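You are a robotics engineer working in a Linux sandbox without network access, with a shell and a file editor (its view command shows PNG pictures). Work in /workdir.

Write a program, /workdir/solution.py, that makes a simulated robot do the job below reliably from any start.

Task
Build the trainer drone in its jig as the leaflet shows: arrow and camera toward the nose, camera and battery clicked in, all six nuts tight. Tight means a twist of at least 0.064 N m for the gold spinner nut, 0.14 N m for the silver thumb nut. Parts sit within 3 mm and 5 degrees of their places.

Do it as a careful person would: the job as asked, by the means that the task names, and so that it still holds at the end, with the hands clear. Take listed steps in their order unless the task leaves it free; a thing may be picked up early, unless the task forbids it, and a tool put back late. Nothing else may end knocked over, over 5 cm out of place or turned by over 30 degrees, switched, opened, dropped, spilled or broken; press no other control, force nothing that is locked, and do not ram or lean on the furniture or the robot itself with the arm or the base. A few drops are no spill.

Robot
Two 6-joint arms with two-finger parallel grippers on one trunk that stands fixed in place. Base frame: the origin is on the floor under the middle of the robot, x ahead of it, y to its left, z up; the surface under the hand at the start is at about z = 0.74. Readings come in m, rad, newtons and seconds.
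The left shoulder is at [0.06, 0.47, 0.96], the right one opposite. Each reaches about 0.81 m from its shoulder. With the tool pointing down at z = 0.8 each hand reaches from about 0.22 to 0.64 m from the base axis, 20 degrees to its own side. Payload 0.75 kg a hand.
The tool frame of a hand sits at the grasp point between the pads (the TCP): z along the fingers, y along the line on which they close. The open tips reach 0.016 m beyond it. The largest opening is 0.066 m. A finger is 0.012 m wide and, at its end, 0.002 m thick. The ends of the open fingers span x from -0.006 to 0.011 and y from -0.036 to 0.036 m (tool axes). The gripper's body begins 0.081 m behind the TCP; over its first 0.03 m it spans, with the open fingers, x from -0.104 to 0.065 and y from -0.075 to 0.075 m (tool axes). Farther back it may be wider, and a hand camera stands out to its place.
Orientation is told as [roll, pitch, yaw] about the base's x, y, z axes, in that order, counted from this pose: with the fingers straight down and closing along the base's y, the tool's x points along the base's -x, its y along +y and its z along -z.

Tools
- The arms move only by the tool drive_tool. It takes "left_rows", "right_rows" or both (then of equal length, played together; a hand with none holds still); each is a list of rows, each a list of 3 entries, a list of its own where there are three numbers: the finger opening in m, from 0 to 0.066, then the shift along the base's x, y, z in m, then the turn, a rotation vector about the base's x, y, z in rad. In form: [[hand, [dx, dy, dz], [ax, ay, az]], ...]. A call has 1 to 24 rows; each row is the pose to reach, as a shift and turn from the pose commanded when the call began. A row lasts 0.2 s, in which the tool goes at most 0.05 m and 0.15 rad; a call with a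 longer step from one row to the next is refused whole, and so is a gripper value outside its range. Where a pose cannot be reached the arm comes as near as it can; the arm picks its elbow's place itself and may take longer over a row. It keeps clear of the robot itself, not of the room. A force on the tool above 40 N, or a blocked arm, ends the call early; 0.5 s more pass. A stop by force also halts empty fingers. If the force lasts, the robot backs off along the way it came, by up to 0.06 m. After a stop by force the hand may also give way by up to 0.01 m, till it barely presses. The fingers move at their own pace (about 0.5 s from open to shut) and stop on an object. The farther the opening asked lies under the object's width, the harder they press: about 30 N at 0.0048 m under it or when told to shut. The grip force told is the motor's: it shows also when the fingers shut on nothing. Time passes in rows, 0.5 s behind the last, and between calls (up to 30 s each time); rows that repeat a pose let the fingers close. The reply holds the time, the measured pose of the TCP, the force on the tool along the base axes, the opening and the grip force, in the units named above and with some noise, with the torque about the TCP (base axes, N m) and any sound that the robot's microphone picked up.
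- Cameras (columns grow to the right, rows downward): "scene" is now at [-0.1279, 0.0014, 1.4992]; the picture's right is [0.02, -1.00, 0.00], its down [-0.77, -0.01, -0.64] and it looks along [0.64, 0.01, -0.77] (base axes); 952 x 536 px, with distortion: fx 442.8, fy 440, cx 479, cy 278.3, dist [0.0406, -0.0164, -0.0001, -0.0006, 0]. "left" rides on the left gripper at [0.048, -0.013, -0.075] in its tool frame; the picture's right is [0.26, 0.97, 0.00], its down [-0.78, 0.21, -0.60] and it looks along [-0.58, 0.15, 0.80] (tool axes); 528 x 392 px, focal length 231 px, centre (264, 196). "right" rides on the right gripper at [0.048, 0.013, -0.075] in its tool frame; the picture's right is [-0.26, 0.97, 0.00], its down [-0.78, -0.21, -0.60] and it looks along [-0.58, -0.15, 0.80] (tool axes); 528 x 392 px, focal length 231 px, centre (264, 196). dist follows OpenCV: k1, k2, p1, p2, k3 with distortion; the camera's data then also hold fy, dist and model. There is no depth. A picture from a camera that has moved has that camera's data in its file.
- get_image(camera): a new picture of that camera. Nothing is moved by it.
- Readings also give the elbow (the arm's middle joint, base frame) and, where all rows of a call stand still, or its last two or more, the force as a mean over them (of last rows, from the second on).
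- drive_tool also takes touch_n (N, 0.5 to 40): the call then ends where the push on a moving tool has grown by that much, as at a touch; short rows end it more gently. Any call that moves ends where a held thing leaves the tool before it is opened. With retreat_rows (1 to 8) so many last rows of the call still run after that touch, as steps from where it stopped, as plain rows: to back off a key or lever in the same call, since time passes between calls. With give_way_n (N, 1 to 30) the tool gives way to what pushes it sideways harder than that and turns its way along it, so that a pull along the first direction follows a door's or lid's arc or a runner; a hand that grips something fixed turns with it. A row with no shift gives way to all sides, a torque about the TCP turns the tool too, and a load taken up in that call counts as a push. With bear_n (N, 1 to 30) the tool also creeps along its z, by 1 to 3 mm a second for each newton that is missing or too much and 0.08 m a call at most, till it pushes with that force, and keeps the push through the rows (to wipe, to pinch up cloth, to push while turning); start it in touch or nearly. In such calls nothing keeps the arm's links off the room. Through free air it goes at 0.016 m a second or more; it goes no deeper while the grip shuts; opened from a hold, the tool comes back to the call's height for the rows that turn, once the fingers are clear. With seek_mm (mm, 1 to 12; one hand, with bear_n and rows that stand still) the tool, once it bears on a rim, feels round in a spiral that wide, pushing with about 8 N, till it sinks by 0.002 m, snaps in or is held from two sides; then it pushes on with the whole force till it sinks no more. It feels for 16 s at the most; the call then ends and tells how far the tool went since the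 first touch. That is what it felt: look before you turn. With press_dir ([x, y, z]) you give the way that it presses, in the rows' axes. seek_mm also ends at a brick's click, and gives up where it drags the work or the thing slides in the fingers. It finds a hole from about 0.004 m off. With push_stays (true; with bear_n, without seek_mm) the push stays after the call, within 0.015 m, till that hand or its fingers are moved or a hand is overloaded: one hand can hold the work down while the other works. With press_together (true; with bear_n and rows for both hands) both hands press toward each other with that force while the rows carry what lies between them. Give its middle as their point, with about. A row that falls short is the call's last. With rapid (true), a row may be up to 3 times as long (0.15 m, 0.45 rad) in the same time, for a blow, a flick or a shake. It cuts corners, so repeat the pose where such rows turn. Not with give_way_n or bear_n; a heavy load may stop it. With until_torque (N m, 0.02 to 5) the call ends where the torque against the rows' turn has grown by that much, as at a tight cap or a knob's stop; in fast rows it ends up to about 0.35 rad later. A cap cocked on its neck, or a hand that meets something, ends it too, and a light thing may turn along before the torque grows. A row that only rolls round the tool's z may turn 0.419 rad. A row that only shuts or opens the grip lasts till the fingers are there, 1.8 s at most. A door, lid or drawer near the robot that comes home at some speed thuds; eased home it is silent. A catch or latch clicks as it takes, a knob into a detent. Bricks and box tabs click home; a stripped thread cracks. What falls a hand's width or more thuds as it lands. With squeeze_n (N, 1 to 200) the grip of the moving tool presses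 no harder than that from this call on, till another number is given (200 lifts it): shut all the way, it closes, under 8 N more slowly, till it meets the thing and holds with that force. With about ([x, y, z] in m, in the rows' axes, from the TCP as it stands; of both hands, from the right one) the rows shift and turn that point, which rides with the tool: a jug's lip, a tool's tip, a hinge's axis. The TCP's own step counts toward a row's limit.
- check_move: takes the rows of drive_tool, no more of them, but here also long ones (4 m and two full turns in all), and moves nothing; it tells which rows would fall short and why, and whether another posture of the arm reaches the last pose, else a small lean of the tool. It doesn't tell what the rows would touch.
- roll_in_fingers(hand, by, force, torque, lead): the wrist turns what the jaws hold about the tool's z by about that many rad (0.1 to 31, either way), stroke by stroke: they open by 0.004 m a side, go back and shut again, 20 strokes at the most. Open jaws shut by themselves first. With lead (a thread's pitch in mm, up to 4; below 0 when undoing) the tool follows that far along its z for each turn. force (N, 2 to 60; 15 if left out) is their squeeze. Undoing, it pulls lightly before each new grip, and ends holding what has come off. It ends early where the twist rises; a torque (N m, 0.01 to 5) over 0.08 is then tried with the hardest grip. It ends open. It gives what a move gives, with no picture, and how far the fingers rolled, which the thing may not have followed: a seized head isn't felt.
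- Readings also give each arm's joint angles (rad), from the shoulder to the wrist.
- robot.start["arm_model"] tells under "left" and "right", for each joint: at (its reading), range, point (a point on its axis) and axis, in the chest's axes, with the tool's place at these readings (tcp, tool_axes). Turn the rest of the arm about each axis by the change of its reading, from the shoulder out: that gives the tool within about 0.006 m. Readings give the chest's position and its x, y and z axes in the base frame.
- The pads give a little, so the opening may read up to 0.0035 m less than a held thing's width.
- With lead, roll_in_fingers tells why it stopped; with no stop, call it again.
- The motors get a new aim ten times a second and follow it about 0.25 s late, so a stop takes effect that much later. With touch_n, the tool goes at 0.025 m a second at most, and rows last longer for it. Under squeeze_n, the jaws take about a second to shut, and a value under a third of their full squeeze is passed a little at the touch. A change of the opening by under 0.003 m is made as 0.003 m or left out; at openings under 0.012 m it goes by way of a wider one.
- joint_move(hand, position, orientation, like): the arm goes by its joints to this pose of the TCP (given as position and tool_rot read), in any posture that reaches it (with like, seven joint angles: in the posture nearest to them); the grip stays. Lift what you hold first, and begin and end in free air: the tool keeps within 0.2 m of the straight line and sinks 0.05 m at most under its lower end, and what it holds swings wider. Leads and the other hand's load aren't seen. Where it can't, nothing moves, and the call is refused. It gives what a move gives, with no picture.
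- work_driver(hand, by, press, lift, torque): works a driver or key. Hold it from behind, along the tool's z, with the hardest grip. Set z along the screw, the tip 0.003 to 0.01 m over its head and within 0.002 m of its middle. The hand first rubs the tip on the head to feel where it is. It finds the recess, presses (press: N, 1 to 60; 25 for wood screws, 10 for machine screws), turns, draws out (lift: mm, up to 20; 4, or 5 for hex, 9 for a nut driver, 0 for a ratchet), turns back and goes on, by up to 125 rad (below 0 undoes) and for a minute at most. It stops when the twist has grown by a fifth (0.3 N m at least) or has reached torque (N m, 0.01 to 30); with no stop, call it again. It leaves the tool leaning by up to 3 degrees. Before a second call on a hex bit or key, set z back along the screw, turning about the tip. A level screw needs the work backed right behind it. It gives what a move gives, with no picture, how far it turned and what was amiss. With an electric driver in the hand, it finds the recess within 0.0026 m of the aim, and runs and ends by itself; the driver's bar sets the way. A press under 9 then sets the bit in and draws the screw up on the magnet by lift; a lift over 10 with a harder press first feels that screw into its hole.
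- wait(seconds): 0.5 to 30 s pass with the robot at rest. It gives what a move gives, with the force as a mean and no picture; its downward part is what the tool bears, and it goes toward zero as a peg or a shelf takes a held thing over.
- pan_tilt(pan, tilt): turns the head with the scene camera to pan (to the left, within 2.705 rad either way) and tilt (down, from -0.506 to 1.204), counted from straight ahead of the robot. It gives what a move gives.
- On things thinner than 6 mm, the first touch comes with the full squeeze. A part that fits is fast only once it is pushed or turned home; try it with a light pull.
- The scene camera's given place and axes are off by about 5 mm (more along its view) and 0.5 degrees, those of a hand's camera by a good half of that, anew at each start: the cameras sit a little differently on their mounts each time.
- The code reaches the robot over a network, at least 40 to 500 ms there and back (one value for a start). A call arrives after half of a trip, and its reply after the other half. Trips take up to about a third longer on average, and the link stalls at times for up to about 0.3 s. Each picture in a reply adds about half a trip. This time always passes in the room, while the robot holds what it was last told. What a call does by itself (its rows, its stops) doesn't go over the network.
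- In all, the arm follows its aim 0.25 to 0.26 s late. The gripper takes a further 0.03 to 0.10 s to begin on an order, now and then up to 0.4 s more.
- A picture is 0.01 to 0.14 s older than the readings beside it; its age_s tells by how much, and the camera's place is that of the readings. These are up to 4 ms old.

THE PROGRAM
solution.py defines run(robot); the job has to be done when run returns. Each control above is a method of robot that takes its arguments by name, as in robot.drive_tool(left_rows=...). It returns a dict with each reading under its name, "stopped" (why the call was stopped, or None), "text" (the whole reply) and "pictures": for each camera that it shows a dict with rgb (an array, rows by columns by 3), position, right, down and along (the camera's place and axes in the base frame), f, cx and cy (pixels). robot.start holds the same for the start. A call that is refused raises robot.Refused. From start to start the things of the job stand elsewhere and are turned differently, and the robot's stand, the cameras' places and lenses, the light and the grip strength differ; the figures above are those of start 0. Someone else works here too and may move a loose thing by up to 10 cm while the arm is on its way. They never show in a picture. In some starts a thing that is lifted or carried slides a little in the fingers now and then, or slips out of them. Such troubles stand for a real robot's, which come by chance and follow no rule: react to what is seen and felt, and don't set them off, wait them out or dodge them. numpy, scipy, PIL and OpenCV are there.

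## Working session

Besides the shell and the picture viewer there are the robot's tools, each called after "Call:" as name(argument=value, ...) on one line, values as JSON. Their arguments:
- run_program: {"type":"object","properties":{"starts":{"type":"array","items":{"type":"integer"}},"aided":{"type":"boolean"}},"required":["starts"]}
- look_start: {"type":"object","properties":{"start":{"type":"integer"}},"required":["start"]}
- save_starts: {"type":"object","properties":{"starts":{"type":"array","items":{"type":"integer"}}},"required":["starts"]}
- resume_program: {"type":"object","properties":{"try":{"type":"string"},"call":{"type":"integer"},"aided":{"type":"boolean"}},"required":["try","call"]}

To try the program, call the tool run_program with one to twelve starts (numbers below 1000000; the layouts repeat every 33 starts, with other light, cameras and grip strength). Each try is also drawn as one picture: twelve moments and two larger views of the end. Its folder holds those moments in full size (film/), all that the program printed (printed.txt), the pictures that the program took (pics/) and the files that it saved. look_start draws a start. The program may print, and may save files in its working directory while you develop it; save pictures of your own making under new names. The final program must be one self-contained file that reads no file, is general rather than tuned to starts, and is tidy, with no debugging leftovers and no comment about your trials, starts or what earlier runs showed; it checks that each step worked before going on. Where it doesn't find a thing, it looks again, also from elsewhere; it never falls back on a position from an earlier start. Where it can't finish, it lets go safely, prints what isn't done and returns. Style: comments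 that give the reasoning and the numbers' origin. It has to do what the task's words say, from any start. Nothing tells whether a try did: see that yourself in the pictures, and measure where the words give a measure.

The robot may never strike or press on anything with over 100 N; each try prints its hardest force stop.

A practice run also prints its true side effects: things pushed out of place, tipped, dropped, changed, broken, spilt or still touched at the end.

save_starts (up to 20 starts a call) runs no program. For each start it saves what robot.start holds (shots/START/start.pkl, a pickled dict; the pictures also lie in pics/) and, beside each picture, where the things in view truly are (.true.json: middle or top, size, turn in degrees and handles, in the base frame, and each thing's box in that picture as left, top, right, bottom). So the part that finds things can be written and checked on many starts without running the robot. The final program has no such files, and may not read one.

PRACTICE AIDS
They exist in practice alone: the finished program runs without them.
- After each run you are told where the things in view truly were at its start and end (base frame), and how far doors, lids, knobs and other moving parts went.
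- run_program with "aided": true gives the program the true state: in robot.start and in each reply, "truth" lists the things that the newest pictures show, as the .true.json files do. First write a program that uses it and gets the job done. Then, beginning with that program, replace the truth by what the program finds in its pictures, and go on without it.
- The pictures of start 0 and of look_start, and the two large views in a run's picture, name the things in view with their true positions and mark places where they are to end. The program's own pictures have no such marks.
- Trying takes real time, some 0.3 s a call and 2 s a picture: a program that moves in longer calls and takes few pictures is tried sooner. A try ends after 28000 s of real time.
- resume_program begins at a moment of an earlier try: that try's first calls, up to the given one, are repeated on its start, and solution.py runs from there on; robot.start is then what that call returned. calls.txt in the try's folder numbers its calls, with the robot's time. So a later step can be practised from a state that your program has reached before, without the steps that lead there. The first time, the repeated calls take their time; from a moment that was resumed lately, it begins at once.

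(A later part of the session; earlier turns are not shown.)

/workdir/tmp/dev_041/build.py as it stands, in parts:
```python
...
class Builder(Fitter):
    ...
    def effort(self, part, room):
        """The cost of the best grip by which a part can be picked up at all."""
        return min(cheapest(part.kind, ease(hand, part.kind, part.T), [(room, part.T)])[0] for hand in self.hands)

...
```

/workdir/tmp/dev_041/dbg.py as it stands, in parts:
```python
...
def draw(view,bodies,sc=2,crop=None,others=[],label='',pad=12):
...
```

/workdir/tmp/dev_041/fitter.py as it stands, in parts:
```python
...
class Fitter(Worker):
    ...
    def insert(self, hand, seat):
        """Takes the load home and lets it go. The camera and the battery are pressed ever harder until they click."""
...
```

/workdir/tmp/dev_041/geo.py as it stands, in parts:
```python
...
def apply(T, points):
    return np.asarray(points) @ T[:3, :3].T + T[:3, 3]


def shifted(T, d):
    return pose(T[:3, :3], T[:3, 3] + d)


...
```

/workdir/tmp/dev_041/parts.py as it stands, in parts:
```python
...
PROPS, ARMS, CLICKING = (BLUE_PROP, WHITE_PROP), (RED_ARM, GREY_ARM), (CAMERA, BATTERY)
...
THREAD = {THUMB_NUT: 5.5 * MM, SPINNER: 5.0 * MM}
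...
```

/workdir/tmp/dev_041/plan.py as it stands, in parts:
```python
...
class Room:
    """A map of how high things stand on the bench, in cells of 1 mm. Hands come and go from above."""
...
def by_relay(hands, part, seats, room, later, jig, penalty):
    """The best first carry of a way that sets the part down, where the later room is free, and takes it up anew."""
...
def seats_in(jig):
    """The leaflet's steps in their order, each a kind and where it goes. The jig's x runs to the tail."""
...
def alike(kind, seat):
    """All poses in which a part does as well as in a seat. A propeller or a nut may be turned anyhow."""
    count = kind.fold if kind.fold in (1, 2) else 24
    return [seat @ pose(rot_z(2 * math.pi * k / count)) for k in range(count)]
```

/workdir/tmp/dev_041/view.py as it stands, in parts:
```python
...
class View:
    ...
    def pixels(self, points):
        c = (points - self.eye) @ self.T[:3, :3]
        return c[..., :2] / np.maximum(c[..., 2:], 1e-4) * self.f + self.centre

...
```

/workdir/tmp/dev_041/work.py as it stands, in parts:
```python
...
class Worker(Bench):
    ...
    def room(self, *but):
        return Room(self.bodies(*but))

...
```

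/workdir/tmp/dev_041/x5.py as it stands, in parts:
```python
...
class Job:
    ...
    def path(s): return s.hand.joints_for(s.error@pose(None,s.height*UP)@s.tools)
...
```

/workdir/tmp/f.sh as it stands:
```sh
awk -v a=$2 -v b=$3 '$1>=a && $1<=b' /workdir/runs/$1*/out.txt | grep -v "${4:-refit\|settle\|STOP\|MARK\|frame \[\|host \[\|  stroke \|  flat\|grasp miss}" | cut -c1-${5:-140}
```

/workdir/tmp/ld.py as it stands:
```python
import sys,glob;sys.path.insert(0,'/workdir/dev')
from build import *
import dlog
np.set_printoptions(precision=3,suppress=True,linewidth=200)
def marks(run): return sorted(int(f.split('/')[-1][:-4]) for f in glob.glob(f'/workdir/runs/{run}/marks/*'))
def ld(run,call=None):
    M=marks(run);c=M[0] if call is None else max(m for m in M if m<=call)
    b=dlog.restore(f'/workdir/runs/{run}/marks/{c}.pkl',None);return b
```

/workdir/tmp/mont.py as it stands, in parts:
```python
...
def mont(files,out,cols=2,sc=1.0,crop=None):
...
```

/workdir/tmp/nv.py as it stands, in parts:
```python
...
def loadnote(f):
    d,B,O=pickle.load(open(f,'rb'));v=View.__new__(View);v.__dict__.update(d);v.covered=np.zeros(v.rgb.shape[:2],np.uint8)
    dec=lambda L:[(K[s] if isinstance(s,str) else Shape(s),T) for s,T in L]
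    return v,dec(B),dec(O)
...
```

```bash
cd /workdir; sed -n 158,231p dev/parts.py; cd tmp; python - <<'E'
from ld import *
import time
for run,c in (('041_start116',1158),('041_start120',1134),('041_start118',1721)):
    b=ld(run,c);kind,seat=seats_in(b.jig)[b.done];seat=shifted(seat,THREAD[kind]*UP)
    for p in b.loose:
        if p.inspected:
            real=Room([x.body for x in b.things if x is not p]); noprops=Room([x.body for x in b.things if x is not p and x.kind not in PROPS])
            print(run,p.middle,p.T[:3,2],'effort disc/real/none',b.effort(p,b.room(p)),b.effort(p,real),b.effort(p,noprops),b.effort(p,Room([])))
            for r in (b.room(p),real,noprops):
                m=by_relay(b.hands,p,alike(kind,seat),r,b.room(p),b.jig,0.);print('   relay',m.cost)
E
```

```text
class Kind:
    """A sort of part.

    key: the paint by which it is spotted. fold: how often it repeats round its z (0: it is round).
    rests: how it usually lies; falls: how else it may lie after a fall. slants: it may lie on other things.
    sure: the share of its outline that a true sighting shows at the least. holds: where it can be gripped.
    """

    def __init__(self, name, solids, key, fold=1, rests=UPRIGHT, falls=(), slants=False, sure=0.54, holds=()):
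        self.name, self.shape, self.key, self.fold, self.slants = name, Shape(solids), key, fold, slants
        self.rests, self.falls, self.sure, self.holds = list(rests), list(falls), sure, holds
        if fold != 1:
            self.shape.middle[:2] = 0
            self.shape.radius = norm(np.vstack([self.shape.a, self.shape.b]) - self.shape.middle).max()

    def resting(self, R, xy=(0, 0)):
        """Its pose when it lies on the table, turned by R, with its middle over xy."""
        corners = np.vstack([self.shape.a, self.shape.b]) @ R.T
        return pose(R, (*(xy - (R @ self.shape.middle)[:2]), TABLE - corners[:, 2].min()))

    def levelled(self, T):
        """The nearest pose to T in which it lies flat in one of its ways, and by how much T is tilted from that."""
        ups = [T[:3, :3] @ R[2] for R in self.rests + self.falls]
        if not self.fold:
            ups = [T[:3, 2], unit(UP - T[2, 2] * T[:3, 2])]
        up = max(ups, key=lambda up: up[2])
        tilt = math.acos(min(1.0, up[2]))
        return turned(T, rot(unit(np.cross(up, UP)) * tilt), apply(T, self.shape.middle)), tilt


JIG = Kind('jig', jig_solids(), RED)
RACK = Kind('rack', rack_solids(), WOOD, 2, sure=0.44)
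PEG_BOARD = Kind('peg board', peg_board_solids(), WOOD, 4, sure=0.48)
LEAFLET = Kind('leaflet', leaflet_solids(), PAPER)
BOTTOM = Kind('bottom plate', bottom_solids(), YELLOW, falls=ON_SIDE, slants=True, sure=0.5,
              holds=round_about(-STUD_X, 36, 4.8) + round_about(STUD_X, 36, 4.8, 0.2))
RED_ARM = Kind('red motor arm', arm_solids(RED, CRIMSON), RED, falls=ON_SIDE, sure=0.45, holds=ARM_HOLDS)
GREY_ARM = Kind('grey motor arm', arm_solids(SLATE, SILVER), SLATE, falls=ON_SIDE, holds=ARM_HOLDS)
CLAMP_PLATE = Kind('clamp plate', clamp_solids(), RED, 2, falls=ON_SIDE, slants=True,
                   holds=round_about(-STUD_X, 18, 11.4) + round_about(STUD_X, 18, 11.4))
CAMERA = Kind('camera', camera_solids(), YELLOW, rests=ON_SIDE + UPRIGHT, falls=ON_END + UPTURNED,
              holds=across(1, 0, 0, 17, 21.2) + across(0, -4.55, 0, 16.4, 26.5, 0.3) + across(2, 0, 0, 13.35, 26.7))
BOARD = Kind('autopilot board', board_solids(), BLUE, falls=ON_SIDE + ON_END + UPTURNED, holds=BOARD_HOLDS)
TRAY = Kind('battery plate', tray_solids(), TEAL, 2, falls=UPTURNED, slants=True, holds=TRAY_HOLDS)
THUMB_NUT = Kind('thumb nut', thumb_solids(), SILVER, 0, falls=ON_SIDE[:1], sure=0.62,
                 holds=round_about(0, 8, 19.6) + round_about(0, 11, 19.6, 0.6))
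BATTERY = Kind('battery', battery_solids(), ORANGE, 2, falls=ON_SIDE[:1] + UPTURNED,
               holds=[hold for x in (-15, 0, 15) for hold in across(1, x, 0, 19, 34.5, abs(x) / 40)] + across(2, 0, 0, 16, 32))
BLUE_PROP = Kind('blue propeller', propeller_solids(BLUE, 1), BLUE, 3, slants=True, sure=0.65)
WHITE_PROP = Kind('white propeller', propeller_solids(WHITE, -1), WHITE, 3, slants=True, sure=0.68)
SPINNER = Kind('spinner nut', spinner_solids(), GOLD, 0, rests=ON_SIDE[:1] + UPRIGHT, sure=0.55,
               holds=round_about(0, 6.5, 13.8))
# In the order in which they are looked for: a large or vivid part explains away what might pass for a plainer one.
KIT = {BOTTOM: 1, CLAMP_PLATE: 1, TRAY: 1, BLUE_PROP: 2, WHITE_PROP: 2, BATTERY: 1, RED_ARM: 2, GREY_ARM: 2,
       BOARD: 1, CAMERA: 1, SPINNER: 4, THUMB_NUT: 2}
PROPS, ARMS, CLICKING = (BLUE_PROP, WHITE_PROP), (RED_ARM, GREY_ARM), (CAMERA, BATTERY)
# A propeller spins freely on its shaft, so a hand has to keep off all of its disc.
DISC = Shape([rod(0, 0, 0, 6.7, 64, UNKNOWN)])
# How far above its seat a nut stands when it is slid on and its thread is about to take.
THREAD = {THUMB_NUT: 5.5 * MM, SPINNER: 5.0 * MM}
# How each kind goes in: the part that locates it (None: the nearest motor), how far above its seat (a nut: above its
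# thread) it first meets pins or walls, under what height it is surely past their ends, the points on it that meet
# them, and the height at which those show (mm).
STUDS = [(-STUD_X, 0), (STUD_X, 0)]
for kinds, host, entry, inside, mates, top in (
        ([JIG], None, 0, 0, [(0, 0)], 0), ([BOTTOM], JIG, 6, 3, [(-88, 0), (64, 0)], PLATE), (ARMS, BOTTOM, 4.5, 2.3, [(17.1, 0), (31.1, 0)], BAR),
        ([CLAMP_PLATE], BOTTOM, 46, 42, STUDS, TUBE), ([CAMERA], BOTTOM, 5.5, 3.5, [(0, 0)], 26.7),
        ([BOARD], CLAMP_PLATE, 9.5, 5.5, [(15.25, 15.25), (-15.25, -15.25)], 16.3), ([TRAY], BOTTOM, 15, 11, STUDS, PLATE),
        ([THUMB_NUT], BOTTOM, 6.5, 2.8, [(0, 0)], 13), ([BATTERY], TRAY, 7.5, 5, [(0, 0)], 32),
        (PROPS, None, 16, 11.5, [(0, 0)], HUB), ([SPINNER], None, 4.0, 1.3, [(0, 0)], 19.8)):
    for kind in kinds:
        kind.host, kind.entry, kind.inside = host, entry * MM, inside * MM
        kind.mates = np.array([(x, y, 0) for x, y in mates]) * MM
        kind.marks = kind.mates + top * MM * UP
041_start116 [0.671 0.104 0.747] [-0.067  0.998  0.   ] effort disc/real/none inf inf inf inf
   relay inf
   relay inf
   relay inf
041_start120 [0.396 0.14  0.747] [0.998 0.063 0.   ] effort disc/real/none inf inf 0.042509565735972865 0.04250668747752878
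   relay inf
   relay inf
   relay 1.8292475463376308
041_start118 [ 0.576 -0.257  0.749] [-0.51   0.842  0.178] effort disc/real/none inf 0.369720212135353 0.04918816757437283 0.04280969779091981
   relay inf
   relay 2.9490751988026775
   relay 2.222327160773894
```

```bash
cd /workdir; echo == 114; bash tmp/f.sh 041_start114 1006 1160 'settle|refit|frame \[|host|  flat|MARK' 150 | awk '!/peck/ || $3%4==0 || $3==23'; echo == 112;  bash tmp/f.sh 041_start112 1586 1640 'settle|refit|frame \[|host|  flat|MARK' 150
```

```text
== 114
1006 PLACED blue propeller [-0.1 0.0 0.4 | -0.1 -0.0 0.0] 0.73 free [-0.1 0.2 0.7 | -0.7 -0.1 0.0] 0.74
1006 MARK step clock 2488 cpu 128 wall 1480 step 16
1012 inspect spinner nut [-0.8 -1.2 -0.5 | -2.6 -0.7 5.2] 0.73 foot -1.17 tilt 2.56 at [0.361 0.051 0.746]
1012    flat 0.73 foot -0.60
1012 move spinner nut left 1.87 True [588.6 143.6 803.5 | -0.2 -0.2 3.3] hold [0.  0.  6.5] lean 42.26
1015 refit [-0.0 -0.6 -0.2 | -0.0 -0.0 -0.0] 0.73 129.00 0.72 0.73
1017 refit [0.0 -0.5 -0.0 | 0.0 0.4 -0.0] 0.66 246.45 0.59 0.73
1017   settle [ 0.371  0.238 -0.056]
1017 grasp miss [-0.4 0.3 0.3 | 0.5 0.5 0.0]
1018 closed 12.50 of 13.80 [-0.5 -0.0 0.9 | 0.5 0.3 -0.1]
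1020 in hand [0.4 0.0 0.3 | 0.0 0.0 0.1] 0.61 12.50
1020    slid [0.9 -0.1 -0.4 | 0.0 0.1 0.1] 0.60
1020 MARK held clock 2515 cpu 129 wall 1490 step 16
1023 in hand [0.7 -0.1 0.2 | 0.0 -0.1 0.2] 0.56 12.50
1023    slid [0.9 -0.2 -0.2 | 0.0 0.0 0.1] 0.56
1023 frame [0.4 -1.0 1.0 | 0.4 0.2 0.1] 0.50 4369.36
1023 host [0.3 0.0 -0.0 | -0.0 0.0 0.1] 0.67 201.75
1025 in hand [0.7 -0.1 0.2 | 0.0 -0.1 0.2] 0.55 12.50
1025    slid [0.9 -0.1 -0.2 | 0.0 0.0 0.1] 0.56
1025 frame [0.4 -0.8 0.9 | 0.3 0.2 0.1] 0.48 4227.76
1025 host [0.3 0.1 -0.0 | -0.0 0.0 -0.1] 0.68 219.43
1026 peck 0 [0. 0.] [ 0.9 -0.8  1.3]
1027 in hand [0.8 -0.1 0.0 | 0.0 -0.2 -0.0] 0.55 12.50
1027    slid [1.0 -0.2 -0.4 | 0.0 -0.0 0.0] 0.53
1027 frame [0.3 -0.1 0.6 | 0.1 0.2 0.2] 0.46 4267.29
1027 host [0.4 0.1 -0.0 | -0.0 0.0 -0.0] 0.64 252.74
1027 seen [ 1.  -1.4  1.8]
1031 in hand [0.8 -0.1 0.1 | 0.0 -0.2 0.1] 0.54 12.50
1031    slid [1.0 -0.2 -0.5 | 0.0 -0.1 0.1] 0.52
1031 frame [0.6 -1.1 0.4 | 0.4 0.2 0.2] 0.47 4310.79
1031 host [0.6 0.2 -0.0 | -0.0 0.0 0.2] 0.63 275.30
1031 seen [ 1.  -1.2  1.9]
1032 peck 4 [0.75 1.  ] [ 2.  -0.8  1.7]
1036 in hand [0.8 -0.1 0.0 | 0.0 -0.2 0.1] 0.53 12.50
1036    slid [1.0 -0.2 -0.4 | 0.0 -0.1 0.1] 0.52
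1036 frame [0.9 -0.1 0.5 | 0.2 0.2 0.0] 0.48 4309.90
1036 host [0.4 0.0 -0.0 | -0.0 0.0 0.0] 0.64 266.67
1036 seen [ 1.2 -1.3  1.9]
1037 peck 8 [-1.75  0.5 ] [-0.6 -0.3  1.8]
1041 in hand [0.9 -0.1 -0.1 | 0.0 -0.2 0.1] 0.52 12.50
1041    slid [1.1 -0.1 -0.6 | 0.0 -0.1 -0.0] 0.53
1041 frame [0.4 -0.3 0.7 | 0.1 0.2 0.1] 0.48 4141.72
1041 host [0.6 -0.2 -0.0 | -0.0 0.0 0.7] 0.65 257.17
1041 seen [ 1.5 -1.   1.9]
1042 peck 12 [2. 1.] [ 2.1 -1.5  1.8]
1046 in hand [0.9 -0.1 -0.1 | -0.0 -0.2 -0.1] 0.53 12.50
1046    slid [1.1 -0.2 -0.5 | -0.0 -0.1 -0.1] 0.54
1046 frame [0.7 -0.2 0.5 | 0.1 0.3 0.1] 0.47 4164.81
1046 host [0.7 -0.2 -0.0 | -0.0 0.0 0.6] 0.66 264.70
1046 seen [ 0.9 -1.   2.1]
1047 peck 16 [-1.75 -1.75] [ 1.  -2.1  1.9]
1051 in hand [0.9 -0.1 -0.1 | -0.0 -0.2 0.0] 0.52 12.50
1051    slid [1.1 -0.2 -0.5 | -0.0 -0.1 -0.1] 0.54
1051 frame [1.2 -0.9 0.5 | 0.3 0.2 -0.1] 0.46 4167.91
1051 host [0.8 -0.0 -0.0 | -0.0 0.0 0.5] 0.61 268.57
1051 seen [ 0.9 -0.6  2.1]
1052 peck 20 [-0.5  -3.25] [ 2.2 -2.8  2.1]
1055 peck 23 [-1.75  2.25] [4.1 1.3 6. ]
1056 in hand [0.9 -0.1 0.0 | 0.0 -0.2 0.1] 0.55 12.50
1056    slid [1.2 -0.2 -0.5 | 0.0 -0.1 0.1] 0.55
1056 frame [1.0 -1.1 0.6 | 0.3 0.2 -0.2] 0.49 4216.87
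1056 host [0.9 0.1 -0.0 | -0.0 0.0 -0.3] 0.62 316.20
1056 seen [3.1 2.4 5.8]
1056 TROUBLE the spinner nut does not go in 
1056 MARK trouble clock 2582 cpu 131 wall 1551 step 16
1060 in hand [0.9 -0.1 -0.2 | -0.0 -0.2 -0.1] 0.63 12.50
1060    slid [1.1 -0.1 -0.5 | -0.0 -0.1 -0.1] 0.63
1061 set down [-1.4 -1.3 -0.9 | 0.0 0.4 -0.3]
1069 frame raised 2.42 [0.4 -0.3 2.0 | -0.2 -0.3 0.1] 0.60
1072 bear 12 [506.664  50.75  854.695] [-5.9  3.7 15.5]
1073 bear 1 [505.465  52.159 854.886] [-6.7  5.4  6.8]
1078 frame raised 1.77 [0.4 -0.5 1.5 | -0.0 -0.3 0.3] 0.62
1082 inspect spinner nut [-0.9 -1.1 -2.4 | -2.2 -0.0 -0.8] 0.71 foot -1.14 tilt 2.23 at [0.381 0.228 0.746]
1082    flat 0.69 foot -0.62
1082 move spinner nut left 2.27 True [588.6 143.6 803.5 | -0.2 -0.2 3.3] hold [0.  0.  6.5] lean 42.00
1084 refit [-0.0 -0.8 -0.5 | -0.0 -0.5 -0.0] 0.69 135.00 0.69 0.69
1086 refit [-0.1 -1.1 -0.8 | -0.0 -0.3 -0.0] 0.67 244.50 0.66 0.69
1086   settle [ 1.924  1.042 -0.311]
1087   settle [ 2.596 -1.329  3.12 ]
1088 grasp miss [1.3 0.0 -0.6 | -0.1 -0.0 -0.2]
1089 closed 12.50 of 13.80 [1.7 -0.8 -0.5 | -0.0 0.1 -0.4]
1091 in hand [-0.5 -0.0 -0.2 | 0.0 0.1 0.2] 0.60 12.50
1091    slid [-0.8 0.0 0.3 | 0.0 -0.0 0.1] 0.61
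1091 MARK held clock 2661 cpu 133 wall 1580 step 16
1094 in hand [-0.5 -0.0 -0.3 | 0.0 -0.0 0.4] 0.53 12.50
1094    slid [-0.7 0.1 0.1 | 0.0 -0.1 0.4] 0.53
1094 frame [0.8 -1.1 0.3 | 0.1 0.2 0.0] 0.48 4721.51
1094 host [0.7 0.4 -0.0 | -0.0 0.0 -0.3] 0.64 186.64
1096 in hand [-0.5 -0.0 -0.3 | 0.1 -0.0 0.5] 0.52 12.50
1096    slid [-0.8 0.0 0.2 | 0.0 -0.1 0.5] 0.51
1096 frame [0.7 -1.1 0.4 | 0.2 0.1 0.0] 0.44 4857.50
1096 host [0.7 0.2 -0.0 | -0.0 0.0 -0.2] 0.62 222.82
1097 peck 0 [0. 0.] [ 1.2 -1.2  1.3]
1098 in hand [-0.3 -0.0 -0.6 | 0.0 -0.1 0.1] 0.52 12.50
1098    slid [-0.7 0.0 0.0 | 0.0 -0.2 0.1] 0.52
1098 frame [0.9 -0.8 0.1 | 0.0 0.2 0.1] 0.48 4831.62
1098 host [1.0 0.5 -0.0 | 0.0 0.0 -0.4] 0.61 293.22
1098 seen [ 0.7 -1.4  2. ]
1102 in hand [-0.3 -0.0 -0.6 | 0.0 -0.1 0.1] 0.52 12.50
1102    slid [-0.6 0.0 -0.0 | 0.0 -0.2 0.1] 0.52
1102 frame [1.1 -1.1 0.1 | 0.2 0.2 -0.1] 0.47 4841.92
1102 host [1.1 0.3 -0.0 | -0.0 0.0 -0.4] 0.58 303.80
1102 seen [ 1.2 -1.6  2.1]
1103 peck 4 [0.75 1.  ] [ 1.  -1.3  2.1]
1107 in hand [-0.4 0.0 -0.5 | 0.0 -0.1 0.0] 0.52 12.50
1107    slid [-0.7 0.1 0.0 | 0.0 -0.2 0.0] 0.53
1107 frame [1.2 -1.1 0.0 | 0.1 0.1 -0.1] 0.45 4794.29
1107 host [1.1 0.2 -0.0 | 0.0 0.0 -0.5] 0.58 292.74
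1107 seen [ 0.9 -1.2  2. ]
1108 peck 8 [0.   1.75] [ 0.2 -0.8  1.9]
1112 in hand [-0.4 0.0 -0.3 | 0.0 -0.1 0.2] 0.53 12.50
1112    slid [-0.7 0.1 0.1 | 0.0 -0.2 0.1] 0.53
1112 frame [0.7 -0.9 -0.0 | 0.1 0.1 -0.0] 0.46 4661.49
1112 host [1.1 0.2 -0.0 | -0.0 0.0 -0.2] 0.59 308.10
1112 seen [ 1.8 -1.6  1.9]
1113 peck 12 [-1.25  1.75] [-0.8 -0.3  2. ]
1117 in hand [-0.4 -0.0 -0.4 | 0.0 -0.1 0.2] 0.53 12.50
1117    slid [-0.7 0.0 0.0 | 0.0 -0.2 0.2] 0.53
1117 frame [-0.0 -0.3 0.2 | -0.1 0.2 0.4] 0.46 4469.27
1117 host [0.9 0.5 -0.0 | 0.0 0.0 0.1] 0.64 274.03
1117 seen [ 0.9 -1.3  2. ]
1118 peck 16 [-0.25 -2.75] [ 2.  -2.6  1.7]
1122 in hand [-0.4 -0.0 -0.4 | 0.0 -0.1 0.2] 0.51 12.50
1122    slid [-0.7 0.1 0.1 | 0.0 -0.2 0.2] 0.51
1122 frame [0.1 -0.2 0.3 | 0.1 0.3 0.3] 0.46 4771.23
1122 host [0.8 0.6 -0.1 | -0.0 0.0 0.2] 0.53 259.71
1122 seen [ 0.  -0.6  1.8]
1123 peck 20 [-2.25 -1.5 ] [ 0.9 -1.8  2. ]
1126 peck 23 [4.   0.25] [ 3.  -2.3  1.7]
1127 in hand [-0.4 0.0 -0.4 | 0.0 -0.1 0.2] 0.51 12.50
1127    slid [-0.7 0.1 0.1 | 0.0 -0.2 0.2] 0.52
1127 frame [1.0 -1.3 0.3 | 0.1 0.1 -0.2] 0.47 4606.34
1127 host [1.3 0.1 -0.0 | 0.0 0.0 0.1] 0.59 301.44
1127 seen [ 1.1 -1.2  1.7]
1127 TROUBLE the spinner nut does not go in 
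1127 MARK trouble clock 2729 cpu 135 wall 1646 step 16
1129 STOP drive_tool stopped in row 18 (left hand): the held thing left the tool; the commanded pose is now the measured one
1129 TROUBLE the left hand was stopped: stopped in row 18 (left hand): the held thing left the tool; the commanded pose is now the measured one 
1129 MARK trouble clock 2737 cpu 136 wall 1655 step 16
1136 frame raised 7.68 [-1.1 -0.4 2.7 | -1.7 2.7 -1.0] 0.22
1139 bear 12 [506.956  48.156 860.496] [ 9.  -8.9 17. ]
1140 bear 1 [505.76   50.574 860.88 ] [-9.3  7.9  6.2]
1145 frame raised 4.86 [3.4 -0.8 3.8 | -1.7 -0.2 -0.4] 0.21
1148 bear 12 [507.553  48.348 860.704] [ 4.2 -4.4 16.2]
1149 bear 1 [506.057  50.964 860.789] [-9.2  8.5  4.4]
1154 frame raised 3.62 [2.8 0.1 3.2 | -0.6 -0.1 0.0] 0.20
1157 bear 12 [507.865  48.959 860.804] [ 7.9 -6.3 16.3]
1158 bear 1 [506.57   51.475 860.889] [-9.1  8.6  4.9]
1159 TROUBLE the frame does not lie flat in the jig 
1159 MARK trouble clock 2808 cpu 137 wall 1684 step 16
== 112
1586    match 0.56 0.60
1586 TIGHT 1.10 
1586 MARK step clock 4273 cpu 166 wall 2504 step 18
1594 inspect spinner nut [-0.6 -0.1 -0.4 | -0.0 -1.1 -0.0] 0.72 foot -1.16 tilt 0.01 at [0.375 0.275 0.746]
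1594    flat 0.71 foot -1.21
1594 move spinner nut left 1.91 True [418.4 38.1 802.3 | -0.1 -0.3 -28.5] hold [0.  0.  6.5] lean 35.99
1596 refit [0.6 -0.7 -0.8 | -0.0 0.7 -0.0] 0.66 130.50 0.67 0.71
1598 refit [0.7 -1.1 -1.2 | -0.1 0.1 -0.0] 0.66 250.50 0.68 0.71
1598   settle [ 2.519 -0.177  0.478]
1599   settle [ 0.403 -0.38  -0.106]
1599 grasp miss [0.1 0.5 -0.0 | 0.1 0.4 0.2]
1600 closed 12.70 of 13.80 [-0.7 -0.5 1.3 | 0.4 -0.0 0.2]
1602 in hand [-1.1 -0.2 -0.8 | -0.0 -0.1 -0.1] 0.57 12.70
1602    slid [-1.3 -0.1 -0.4 | -0.0 -0.2 0.1] 0.56
1602 MARK held clock 4308 cpu 168 wall 2513 step 18
1605 in hand [-1.1 -0.1 -0.8 | -0.0 -0.1 -0.0] 0.59 12.70
1605    slid [-1.4 -0.1 -0.3 | -0.0 -0.2 0.0] 0.57
1605 frame [-0.6 -1.6 0.0 | 0.5 -0.0 -0.2] 0.46 3574.49
1605 host [-0.2 0.3 0.1 | 0.0 -0.0 -0.0] 0.56 380.67
1607 in hand [-1.2 -0.1 -0.6 | -0.0 -0.0 -0.3] 0.57 12.70
1607    slid [-1.4 -0.0 -0.2 | -0.0 -0.2 -0.2] 0.55
1607 frame [-0.9 -1.7 -0.7 | 0.2 0.1 -0.1] 0.48 3461.82
1607 host [0.0 -0.0 0.2 | -0.0 -0.0 -0.0] 0.54 472.25
1608 peck 0 [0. 0.] [ 0.5 -0.8  4.5]
1609 peck 1 [-0.25  0.5 ] [ 0.7 -0.8  4.6]
1610 peck 2 [-1.  0.] [ 0.2 -1.3  5. ]
1611 peck 3 [0.5 1. ] [ 0.  -0.   1.7]
1612 in hand [-1.2 -0.1 -0.7 | -0.0 -0.1 -0.1] 0.57 12.70
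1612    slid [-1.4 -0.1 -0.3 | -0.0 -0.2 -0.0] 0.56
1612 frame [-0.7 -2.6 -0.9 | 0.2 0.3 0.0] 0.48 3305.29
1612 host [0.1 -0.2 0.1 | -0.0 -0.0 0.1] 0.54 515.14
1612 seen [0.2 1.  2. ]
1613 peck 4 [-1.5  0. ] [-0.1  0.9  2.1]
1614 peck 5 [1.5  0.25] [0.1 0.7 1.9]
1615 peck 6 [-1.  -1.5] [-0.3  0.9  1.8]
1616 peck 7 [ 1.75 -0.75] [-0.3  0.8  1.7]
1617 in hand [-1.2 -0.0 -0.7 | -0.0 -0.0 -0.1] 0.57 12.70
1617    slid [-1.4 -0.0 -0.3 | -0.0 -0.2 0.0] 0.57
1617 frame [-0.6 -3.2 -1.1 | 0.4 0.3 0.0] 0.48 3242.56
1617 host [0.3 -0.4 0.1 | -0.0 -0.0 0.4] 0.53 509.97
1617 seen [-0.   1.5  2. ]
1618 peck 8 [-1.75  1.25] [-0.3  1.4  2.1]
1619 peck 9 [-1.5  -1.25] [-0.4  1.   2. ]
1620 peck 10 [ 0.5 -2. ] [-0.5  0.5  1.9]
1621 peck 11 [1.75 1.5 ] [-0.6  0.6  1.9]
1622 in hand [-1.2 -0.1 -0.7 | 0.0 -0.1 0.0] 0.58 12.70
1622    slid [-1.5 -0.1 -0.3 | -0.0 -0.3 0.0] 0.57
1622 frame [-0.8 -3.3 -1.2 | 0.2 0.3 0.1] 0.47 3274.13
1622 host [0.5 -0.7 0.1 | -0.0 -0.0 0.8] 0.52 496.74
1622 seen [0.1 1.1 2.1]
1623 peck 12 [ 2.25 -0.5 ] [0.  0.8 2. ]
1624 peck 13 [-2.5  -0.25] [-0.2  0.8  2.1]
1625 peck 14 [-0.5  -2.25] [-0.2  0.5  2.1]
1626 peck 15 [ 1.5 -2. ] [-0.5  0.2  1.8]
1627 in hand [-1.2 -0.0 -0.8 | -0.0 -0.1 -0.1] 0.57 12.70
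1627    slid [-1.5 -0.0 -0.4 | -0.0 -0.3 -0.1] 0.57
1627 frame [-0.3 -3.8 -1.7 | 0.3 0.6 -0.0] 0.45 3240.24
1627 host [-0.2 -0.3 0.1 | 0.0 -0.0 0.5] 0.44 488.95
1627 seen [-1.7  0.9  2.3]
1628 peck 16 [0.25 2.75] [-1.4  2.   2.4]
1629 peck 17 [2.5  0.75] [-1.4  1.   2.4]
1630 peck 18 [-2.   -1.75] [-1.8  0.7  2.4]
1631 STOP drive_tool stopped in row 7 (left hand): the force on the tool passed its limit at 40 N (the readings are from after the stop); the commande
1631 TROUBLE the left hand was stopped: stopped in row 7 (left hand): the force on the tool passed its limit at 40 N (the readings are from after the 
1631 MARK trouble clock 4365 cpu 169 wall 2565 step 18
1633 STOP drive_tool stopped in row 13 (left hand): the held thing left the tool; the commanded pose is now the measured one
1633 TROUBLE the left hand was stopped: stopped in row 13 (left hand): the held thing left the tool; the commanded pose is now the measured one 
1633 MARK trouble clock 4372 cpu 169 wall 2574 step 18
```

```bash
cd /workdir; cat > tmp/pk.py <<'E'
import sys,glob,re
for d in sorted(sum((glob.glob(f'/workdir/runs/{r}*') for r in sys.argv[2:]),[])):
    cur=None
    for l in open(d+'/out.txt'):
        w=l.split()
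        if len(w)>2 and w[1]=='move':
            if cur: print(cur[:230])
            cur=f'{d[-8:]} {w[0]} lean {w[-1][:2]}:' if sys.argv[1] in l and 'True' in l else None
        elif cur and len(w)>2:
            n=re.findall(r'-?\d+\.\d*',l.split('[')[-1])
            if w[1]=='peck': cur+=f' {float(n[2]):.1f}'
            if w[1]=='seen': cur+=f' s{float(n[2]):.1f}({float(n[0]):.0f},{float(n[1]):.0f})'
            if w[1]=='TROUBLE': print(cur[:190],'!!',l[13:50].strip());cur=None
            if w[1]=='nut' and '->' in l: print(cur[:190],'=> nut',l.split('->')[1].split(']')[0]+']');cur=None
E
python tmp/pk.py spinner 040 041
```

```text
start102 1231 lean 48: -0.8 s-1.8(0,-1) => nut  [-2.3 3.2 4.7 | -0.3 0.1 31.9]
start102 1402 lean 48: 0.7 s0.4(1,1) => nut  [-1.0 -3.8 4.5 | 0.1 -0.1 105.0]
start103 1200 lean 42: -0.8 s-0.5(2,0) -0.6 s-0.1(2,-0) -0.2 s0.2(2,0) => nut  [-1.2 0.5 5.3 | -0.1 -0.1 0.7]
start103 1432 lean 42: 2.5 2.4 -1.8 s-1.9(-0,1) => nut  [2.5 2.5 5.9 | 0.2 0.1 -178.5]
start103 1573 lean 42: 0.6 s-0.2(1,-2) -0.3 s-0.5(1,-2) -0.2 s0.4(1,-2) 0.2 s-0.0(0,-1) => nut  [1.7 2.1 4.1 | 0.0 -0.3 -43.8]
start104 999 lean 36: 3.0 0.4 s1.9(1,-1) 1.8 1.9 s1.3(0,-1) 1.7 1.5 1.6 1.7 s2.2(0,-1) 2.2 2.2 2.1 2.2 s2.0(0,-1) 1.9 1.8 2.0 1.8 s1.9(1,-1) 2.2 6.0 4.3 2.1 s2.2(0,-1) 2.2 4.6 2.1 2.0 s1.9(0 !! the spinner nut does not go in
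start104 1059 lean 42: 5.7 1.5 1.6 1.5 s1.6(0,-1) 1.7 1.7 5.8 1.7 s1.5(0,-1) 1.6 1.3 s1.3(0,-1) 1.3 5.5 s5.3(6,-2) 5.5 1.4 1.5 1.4 s1.1(0,-1) => nut  [0.3 0.5 5.5 | -0.0 -0.1 -14.3]
start104 1212 lean 30: 0.0 s0.9(0,2) => nut  [0.7 0.2 5.4 | -0.1 0.0 179.8]
start104 1330 lean 42: 0.0 s1.3(0,-2) 1.2 s0.9(1,-2) 3.5 1.2 s1.0(0,-2) => nut  [-1.9 -1.6 5.2 | 0.1 0.0 1.4]
start104 1450 lean 42: 3.9 -0.4 s-0.2(1,0) => nut  [-4.0 3.3 4.0 | -0.0 -0.1 72.1]
start106 984 lean 48: 2.9 2.9 2.9 3.1 s3.1(1,1) 3.0 3.1 2.7 2.9 s1.2(1,1) => nut  [1.2 -1.2 4.6 | -0.2 0.0 73.8]
start106 1160 lean 48: 2.3 2.5 1.3 2.8 s2.8(1,1) 2.7 2.4 3.0 2.1 s2.2(-1,2) 2.8 2.4 2.5 3.1 s3.3(-0,-2) 2.4 2.6 2.8 -1.0 s-1.3(0,2) => nut  [1.4 0.9 5.2 | 0.1 0.0 150.5]
start106 1294 lean 47: 2.8 2.7 -1.3 s-1.5(-1,4) 0.5 s-0.1(-1,4) -1.2 s-0.7(-2,2) 2.5 3.1 2.6 s3.1(0,1) 3.0 -1.4 s-2.1(-2,2) 3.0 2.5 s2.8(-1,2) -0.8 s-0.4(6,-3) -0.8 s-0.8(5,-4) 2.2 3.9 s4.2( !! the spinner nut does not go in
start106 1370 lean 17: 3.0 0.6 s0.9(0,1) => nut  [-3.0 -3.4 4.4 | -0.3 -0.1 47.7]
start106 1496 lean 36: 1.3 s0.8(-0,1) => nut  [2.6 -2.3 4.8 | 0.0 -0.3 -177.5]
start109 1453 lean 48: -0.1 s0.4(-1,-1) => nut  [ 0.8 -1.2  4.9]
start109 1625 lean 42: 3.0 3.1 2.8 3.0 s3.2(2,-0) 3.3 3.2 3.0 3.0 s3.3(2,0) 3.3 3.2 3.2 3.3 s3.1(2,1) 3.0 2.7 3.1 3.0 s3.6(2,-0) 3.5 3.6 3.7 3.7 s2.8(2,0) 2.9 2.9 2.9 2.8 s3.1(2,0) !! the spinner nut does not go in
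start109 1729 lean 42: 0.6 s1.6(1,1) 1.4 1.3 s1.1(2,1) 1.2 s1.5(1,0) 1.4 1.5 1.6 1.6 s1.0(2,1) => nut  [-1.5  0.2  6.1]
start111 1230 lean 28: 1.5 1.5 0.9 s0.2(1,1) => nut  [ 2.3 -3.5  4.6]
start111 1485 lean 48: 2.0 1.1 s1.0(0,0) => nut  [3.1 3.  5.6]
start111 1729 lean 36: 0.8 s0.7(1,0) => nut  [-1.7 -1.3  4.9]
start111 1986 lean 17: 3.6 3.0 -0.1 s-0.5(-1,-1) => nut  [ 2.1 -1.6  5.8]
start112 1194 lean 48: 1.4 0.3 s0.3(0,-0) => nut  [ 3.8 -2.9  4.6]
start112 1399 lean 36: 2.7 -0.4 s0.1(-0,0) => nut  [-0.6 -1.5  4.8]
start112 1594 lean 35: 4.5 4.6 5.0 1.7 s2.0(0,1) 2.1 1.9 1.8 1.7 s2.0(-0,2) 2.1 2.0 1.9 1.9 s2.1(0,1) 2.0 2.1 2.1 1.8 s2.3(-2,1) 2.4 2.4 2.4 !! the left hand was stopped: stopped in
start112 1714 lean 48: -3.8 s-4.4(-1,0) !! the spinner nut is not where it shoul
start114 1012 lean 42: 1.3 s1.8(1,-1) 1.7 1.7 1.7 s1.9(1,-1) 1.7 2.0 1.9 2.0 s1.9(1,-1) 1.8 1.7 1.8 1.9 s1.9(2,-1) 1.8 1.8 1.8 1.9 s2.1(1,-1) 1.9 2.0 2.0 2.0 s2.1(1,-1) 2.1 2.0 4.6 6.0 s5.8( !! the spinner nut does not go in
start114 1082 lean 42: 1.3 s2.0(1,-1) 1.9 2.0 2.0 s2.1(1,-2) 2.1 2.2 1.9 2.1 s2.0(1,-1) 1.9 1.8 2.1 2.0 s1.9(2,-2) 2.0 2.0 2.1 2.2 s2.0(1,-1) 1.7 1.8 1.7 1.8 s1.8(0,-1) 2.0 1.8 1.6 1.7 s1.7( !! the spinner nut does not go in
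start117 1152 lean 33: 3.3 3.7 3.4 3.4 s3.7(0,-1) 3.4 3.8 3.4 3.6 s3.8(0,-1) 3.9 3.7 4.0 4.2 s3.9(-1,-0) 4.1 3.5 4.4 3.7 s3.7(3,-1) 3.7 4.1 4.2 -1.0 s-1.8(-1,-1) => nut  [-2.7  2.4  4.8]
start117 1428 lean 42: -0.3 s-0.4(1,-0) => nut  [2.5 1.2 5.2]
start117 1595 lean 42: 4.6 0.8 s0.9(-2,-2) 1.0 s0.8(-2,-2) 0.8 s0.9(-2,-2) 0.9 s1.0(-0,-2) => nut  [ 0.2 -0.4  4.6]
start117 1720 lean 48: -0.8 s-0.8(-1,-2) -0.9 s-0.9(-1,-2) -0.9 s-1.2(-1,-2) -1.3 s-0.7(-1,-2) 2.1 -0.6 s-1.4(-1,-2) => nut  [-3.1  4.3  5.2]
start118 1253 lean 42: 0.5 s0.6(1,-1) => nut  [ 3.1 -3.   4.8]
start118 1537 lean 35: 3.4 3.6 4.0 4.0 s3.9(1,2) 3.9 4.0 3.9 3.9 s4.3(2,0) 4.2 4.2 4.3 4.3 s3.9(1,1) 4.0 3.7 3.8 3.9 s3.8(1,2) 3.8 -2.8 s-2.0(-4,-2) 0.1 s-0.1(-2,1) !! the spinner nut is not where it shoul
start118 1658 lean 36: -3.1 s-2.6(-1,-2) 4.2 4.2 4.1 s3.8(2,2) -2.2 s-1.7(0,0) !! the spinner nut is not where it shoul
start119 1032 lean 36: 2.1 -1.4 s-0.9(0,1) => nut  [ 2.9 -3.   4.3]
start119 1283 lean 48: -2.1 s-2.1(-1,1) => nut  [2.4 2.1 5.8]
start119 1528 lean 29: !! the spinner nut has moved
start119 1565 lean 54: -1.9 s-0.9(-1,1) => nut  [-2.9 -3.2  4.7]
start119 1766 lean 54: -0.4 s-1.2(-1,-0) => nut  [ 3.2 -3.2  5.2]
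```

```bash
cd /workdir; grep -l seek_mm dev/*.py tmp/*.py tmp/*/*.py 2>/dev/null | head; grep -l "seek_mm" runs/*/replies.txt runs/*/calls.txt 2>/dev/null | head; bash tmp/f.sh 041_start118 1528 1690 'settle|refit|frame \[|  flat|MARK|slid|  stroke' 130 | awk '!/peck/ || $3%3==0' | head -70; ls runs/041_start118/notes | awk -F_ '$1>=1537 && $1<=1580' | tr '\n' ' '
```

```text
1528 in hand [0.6 0.1 0.0 | 0.0 0.1 -0.1] 0.48 12.80
1528    slid [0.9 0.0 -0.5 | 0.0 0.1 -0.0] 0.46
1529 set down [0.5 -1.2 0.8 | -0.1 -0.2 0.4]
1537 inspect spinner nut [1.7 -0.9 0.8 | -5.6 2.2 0.5] 0.68 foot -0.88 tilt 5.65 at [0.391 0.128 0.747]
1537    flat 0.67 foot -0.27
1537 move spinner nut right 2.49 True [592.7 -194.3 803.4 | -0.1 -0.1 177.7] hold [0.  0.  6.5] lean 35.99
1539 refit [0.1 -0.9 -0.5 | -0.0 0.2 0.0] 0.65 127.50 0.66 0.67
1541 refit [0.1 -0.7 -0.4 | 0.0 0.1 0.0] 0.59 252.00 0.58 0.67
1541   settle [ 0.106  0.137 -0.   ]
1541 grasp miss [-0.2 -0.1 0.1 | -0.2 0.3 -0.2]
1542 closed 12.40 of 13.80 [-1.1 0.6 0.6 | -0.3 -0.0 -0.0]
1544 in hand [-1.3 -0.2 -0.3 | -0.0 0.1 -0.1] 0.50 12.40
1544    slid [-1.5 -0.3 0.1 | -0.0 -0.0 -0.1] 0.51
1544 MARK held clock 4256 cpu 207 wall 2511 step 17
1547 in hand [-1.1 0.0 -0.5 | 0.0 0.0 0.1] 0.54 12.40
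1547    slid [-1.3 -0.0 -0.0 | 0.0 -0.1 0.1] 0.52
1547 frame [-1.0 -0.1 1.1 | -0.2 -0.4 -0.1] 0.34 4795.88
1547 host [-0.2 0.8 0.0 | -0.0 -0.0 -0.2] 0.36 224.32
1549 in hand [-1.0 0.0 -0.7 | 0.0 0.0 0.1] 0.49 12.40
1549    slid [-1.2 -0.0 -0.3 | 0.0 -0.1 0.1] 0.48
1549 frame [-1.3 -0.2 0.8 | 0.1 -0.6 -0.1] 0.34 5172.68
1549 host [-0.0 0.7 0.0 | 0.0 0.0 0.2] 0.34 248.18
1550 peck 0 [0. 0.] [2.7 1.9 3.4]
1553 peck 3 [-0.75  0.5 ] [1.2 1.3 4. ]
1554 in hand [-1.0 -0.0 -0.6 | 0.0 0.1 0.2] 0.54 12.40
1554    slid [-1.2 -0.1 -0.2 | 0.0 -0.1 0.2] 0.53
1554 frame [-1.0 -0.2 0.8 | -0.1 -0.5 -0.2] 0.35 4893.62
1554 host [-0.0 0.7 0.0 | -0.0 0.0 0.0] 0.38 230.30
1554 seen [1.2 1.7 3.9]
1557 peck 6 [-1.25  0.75] [1.1 1.7 3.9]
1559 in hand [-0.9 0.1 -0.8 | -0.0 0.0 -0.2] 0.52 12.40
1559    slid [-1.2 0.1 -0.3 | -0.0 -0.2 -0.2] 0.51
1559 frame [-1.1 -0.5 0.6 | 0.1 -0.5 -0.2] 0.37 4822.51
1559 host [0.0 0.8 0.0 | 0.0 0.0 0.3] 0.36 225.61
1559 seen [2.1 0.2 4.3]
1561 peck 9 [-1.   1.5] [1.9 1.9 4.2]
1564 in hand [-1.0 0.0 -0.6 | -0.0 0.1 -0.0] 0.52 12.40
1564    slid [-1.2 -0.0 -0.2 | -0.0 -0.1 0.0] 0.50
1564 frame [-0.4 0.0 0.8 | 0.0 -0.4 0.0] 0.34 5123.16
1564 host [0.0 1.0 0.0 | 0.0 -0.0 0.1] 0.37 237.29
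1564 seen [0.9 0.6 3.9]
1565 peck 12 [ 1. -2.] [ 4.  -1.3  4. ]
1568 peck 15 [-2.25  0.25] [0.4 1.5 3.9]
1569 in hand [-1.0 0.0 -0.7 | -0.0 0.0 0.0] 0.47 12.40
1569    slid [-1.2 -0.0 -0.2 | 0.0 -0.1 0.1] 0.45
1569 frame [-0.4 -0.0 1.0 | -0.1 -0.4 0.0] 0.35 4977.33
1569 host [0.1 0.2 -0.0 | 0.0 0.0 0.2] 0.24 234.03
1569 seen [0.8 2.1 3.8]
1572 in hand [-1.0 0.0 -0.9 | 0.0 -0.0 0.0] 0.52 12.20
1572    slid [-1.2 -0.0 -0.4 | 0.0 -0.2 0.0] 0.52
1572 frame [0.0 0.4 0.3 | 0.1 -0.3 0.2] 0.34 4492.98
1572 host [0.3 0.9 0.0 | 0.0 0.0 0.0] 0.33 262.46
1572 seen [-3.7 -2.1 -2. ]
1573 peck 18 [-2.25  1.5 ] [-2.5  0.2  0.1]
1574 in hand [-0.9 0.0 -1.1 | 0.0 -0.1 0.1] 0.53 12.20
1574    slid [-1.1 -0.0 -0.6 | 0.0 -0.3 0.2] 0.52
1574 frame [0.0 0.2 0.7 | 0.0 -0.5 0.2] 0.35 4773.59
1574 host [0.2 -0.0 -0.0 | 0.0 0.0 -0.0] 0.24 279.67
1574 seen [-1.8  1.1 -0.1]
1574 MARK engaged clock 4316 cpu 209 wall 2562 step 17
1574 down [1.8 -1.0 -0.1 | 0.2 0.3 0.6]
1576 stroke right 60.00 lean -12.00  pad 7.47
1579 frame [-0.6 -1.0 1.2 | 0.1 0.1 -0.0] 0.34 2908.17
1579    match 0.16 0.04
1579 TROUBLE the spinner nut is not where it should be 
1579 MARK trouble clock 4329 cpu 209 wall 2566 step 17
1586 frame raised 1.25 [-0.6 -0.2 0.3 | -0.5 -0.6 0.3] 0.52
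1633 search spinner nut 1 -> 0 [(array([0.381, 0.351, 0.747]), np.float64(0.63)), (array([0.309, 0.051, 0.748]), np.float64(0.61))
1638 inspect spinner nut [-0.5 0.9 -0.6 | 2.7 0.3 -0.8] 0.63 foot -0.63 tilt 2.76 at [ 0.47  -0.264  0.746]
1638    flat 0.63 foot -0.88
1537_0391_inspect-spinner-nut.pkl 1537_0392_inspect-spinner-nut.pkl 1539_0393_refit-spinner-nut.pkl 1541_0394_refit-spinner-nut.pkl 1544_0395_held-spinner-nut.pkl 1547_0396_held-spinner-nut.pkl 1547_0397_sight.pkl 1549_0398_held-spinner-nut.pkl 1549_0399_sight.pkl 1554_0400_held-spinner-nut.pkl 1554_0401_sight.pkl 1559_0402_held-spinner-nut.pkl 1559_0403_sight.pkl 1564_0404_held-spinner-nut.pkl 1564_0405_sight.pkl 1569_0406_held-spinner-nut.pkl 1569_0407_sight.pkl 1572_0408_held-spinner-nut.pkl 1572_0409_sight.pkl 1574_0410_held-spinner-nut.pkl 1574_0411_sight.pkl 1579_0412_nut.pkl 
```

```bash
cd /workdir/tmp; cat > sv.py <<'E'
"""sv.py run scale cols patterns: raw|overlay crops around the first body"""
import sys;sys.path.insert(0,'/workdir/tmp')
from nv import *
from PIL import Image
ims=[];half=int(sys.argv[1]);sc=float(sys.argv[2]);cols=int(sys.argv[3])
for a in sys.argv[4:]:
    r,pat=a.split(':');f=sorted(glob.glob(f'/workdir/runs/{r}*/notes/{pat}*'))[-1]
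    v,B,O=loadnote(f);c=v.pixels(apply(B[0][1],B[0][0].middle));c=np.clip(c,half,np.array(v.size)-half);crop=np.r_[c-half,c+half].astype(int)
    ims+=[draw(v,[],sc,crop,[],r[-3:]+' '+f.split('/')[-1][:4]),draw(v,B,sc,crop,O,'')]
mont(ims,'/workdir/tmp/m.png',cols)
E
sed -n 1,62p ../dev/dbg.py | grep -A22 "def draw"; python sv.py 70 320 4 041_start118:1549*sight 041_start118:1564*sight 041_start118:1572*sight 041_start118:1574*sight 041_start109:163*sight 041_start117:117*sight
```

```text
def draw(view,bodies,sc=2,crop=None,others=[],label='',pad=12):
    im=np.clip(view.image[...,::-1]*165,0,255).astype(np.uint8)
    O=[Outline(view,s,T,[b for b in bodies if b[1] is not T]+others,1500) for s,T in bodies]
    if isinstance(crop,str):
        uv=np.vstack([o.uv for o in O]+[np.zeros((0,2))])
        crop=None if len(uv)==0 else np.r_[np.maximum(uv.min(0)-pad,0),np.minimum(uv.max(0)+pad,view.size)].astype(int)
    if crop is None: crop=(0,0,*view.size)
    if sc>20: sc=sc/max(crop[2]-crop[0],crop[3]-crop[1])
    im=cv2.resize(im[crop[1]:crop[3],crop[0]:crop[2]],None,fx=sc,fy=sc,interpolation=cv2.INTER_CUBIC)
    for o,col in zip(O,[(0,255,0),(255,0,255),(255,255,0),(0,255,255)]*9):
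        for u in o.uv:
            u=np.rint((u-crop[:2]+0.5)*sc-0.5).astype(int)
            if 0<=u[0]<im.shape[1] and 0<=u[1]<im.shape[0]: im[u[1],u[0]]=col; im[u[1],u[0]-1]=col if sc>3 else im[u[1],u[0]-1]
    cv2.putText(im,str(label),(3,12),0,0.4,(0,0,255),1)
    return im
def loadpics(run):
    return [l for l in pickle.load(open(glob.glob(f'/workdir/runs/{run}*')[0]+'/log.pkl','rb')) if l[1].startswith('pic')]
def finger_cover(L,h):
    a=np.max([l[2]['rgb'].max(2) for l in L if l[0]==h],0);m=(np.percentile([l[2]['rgb'].max(2) for l in L if l[0]==h],80,axis=0)<75).astype(np.uint8)
    m=cv2.morphologyEx(m,cv2.MORPH_CLOSE,np.ones((9,9)));return cv2.dilate(m,np.ones((7,7)))
def align(v,S,T,others=[],rng=24,st=6,top=6,sd=[.01,.01,.01,.08,.08,.08],rolls=(-0.05,0,0.05)):
    """coarse: turn about the camera to maximise paint likeness"""
    o=Outline(v,S,T,others,400);P=apply(T,o.points);res=[]
```

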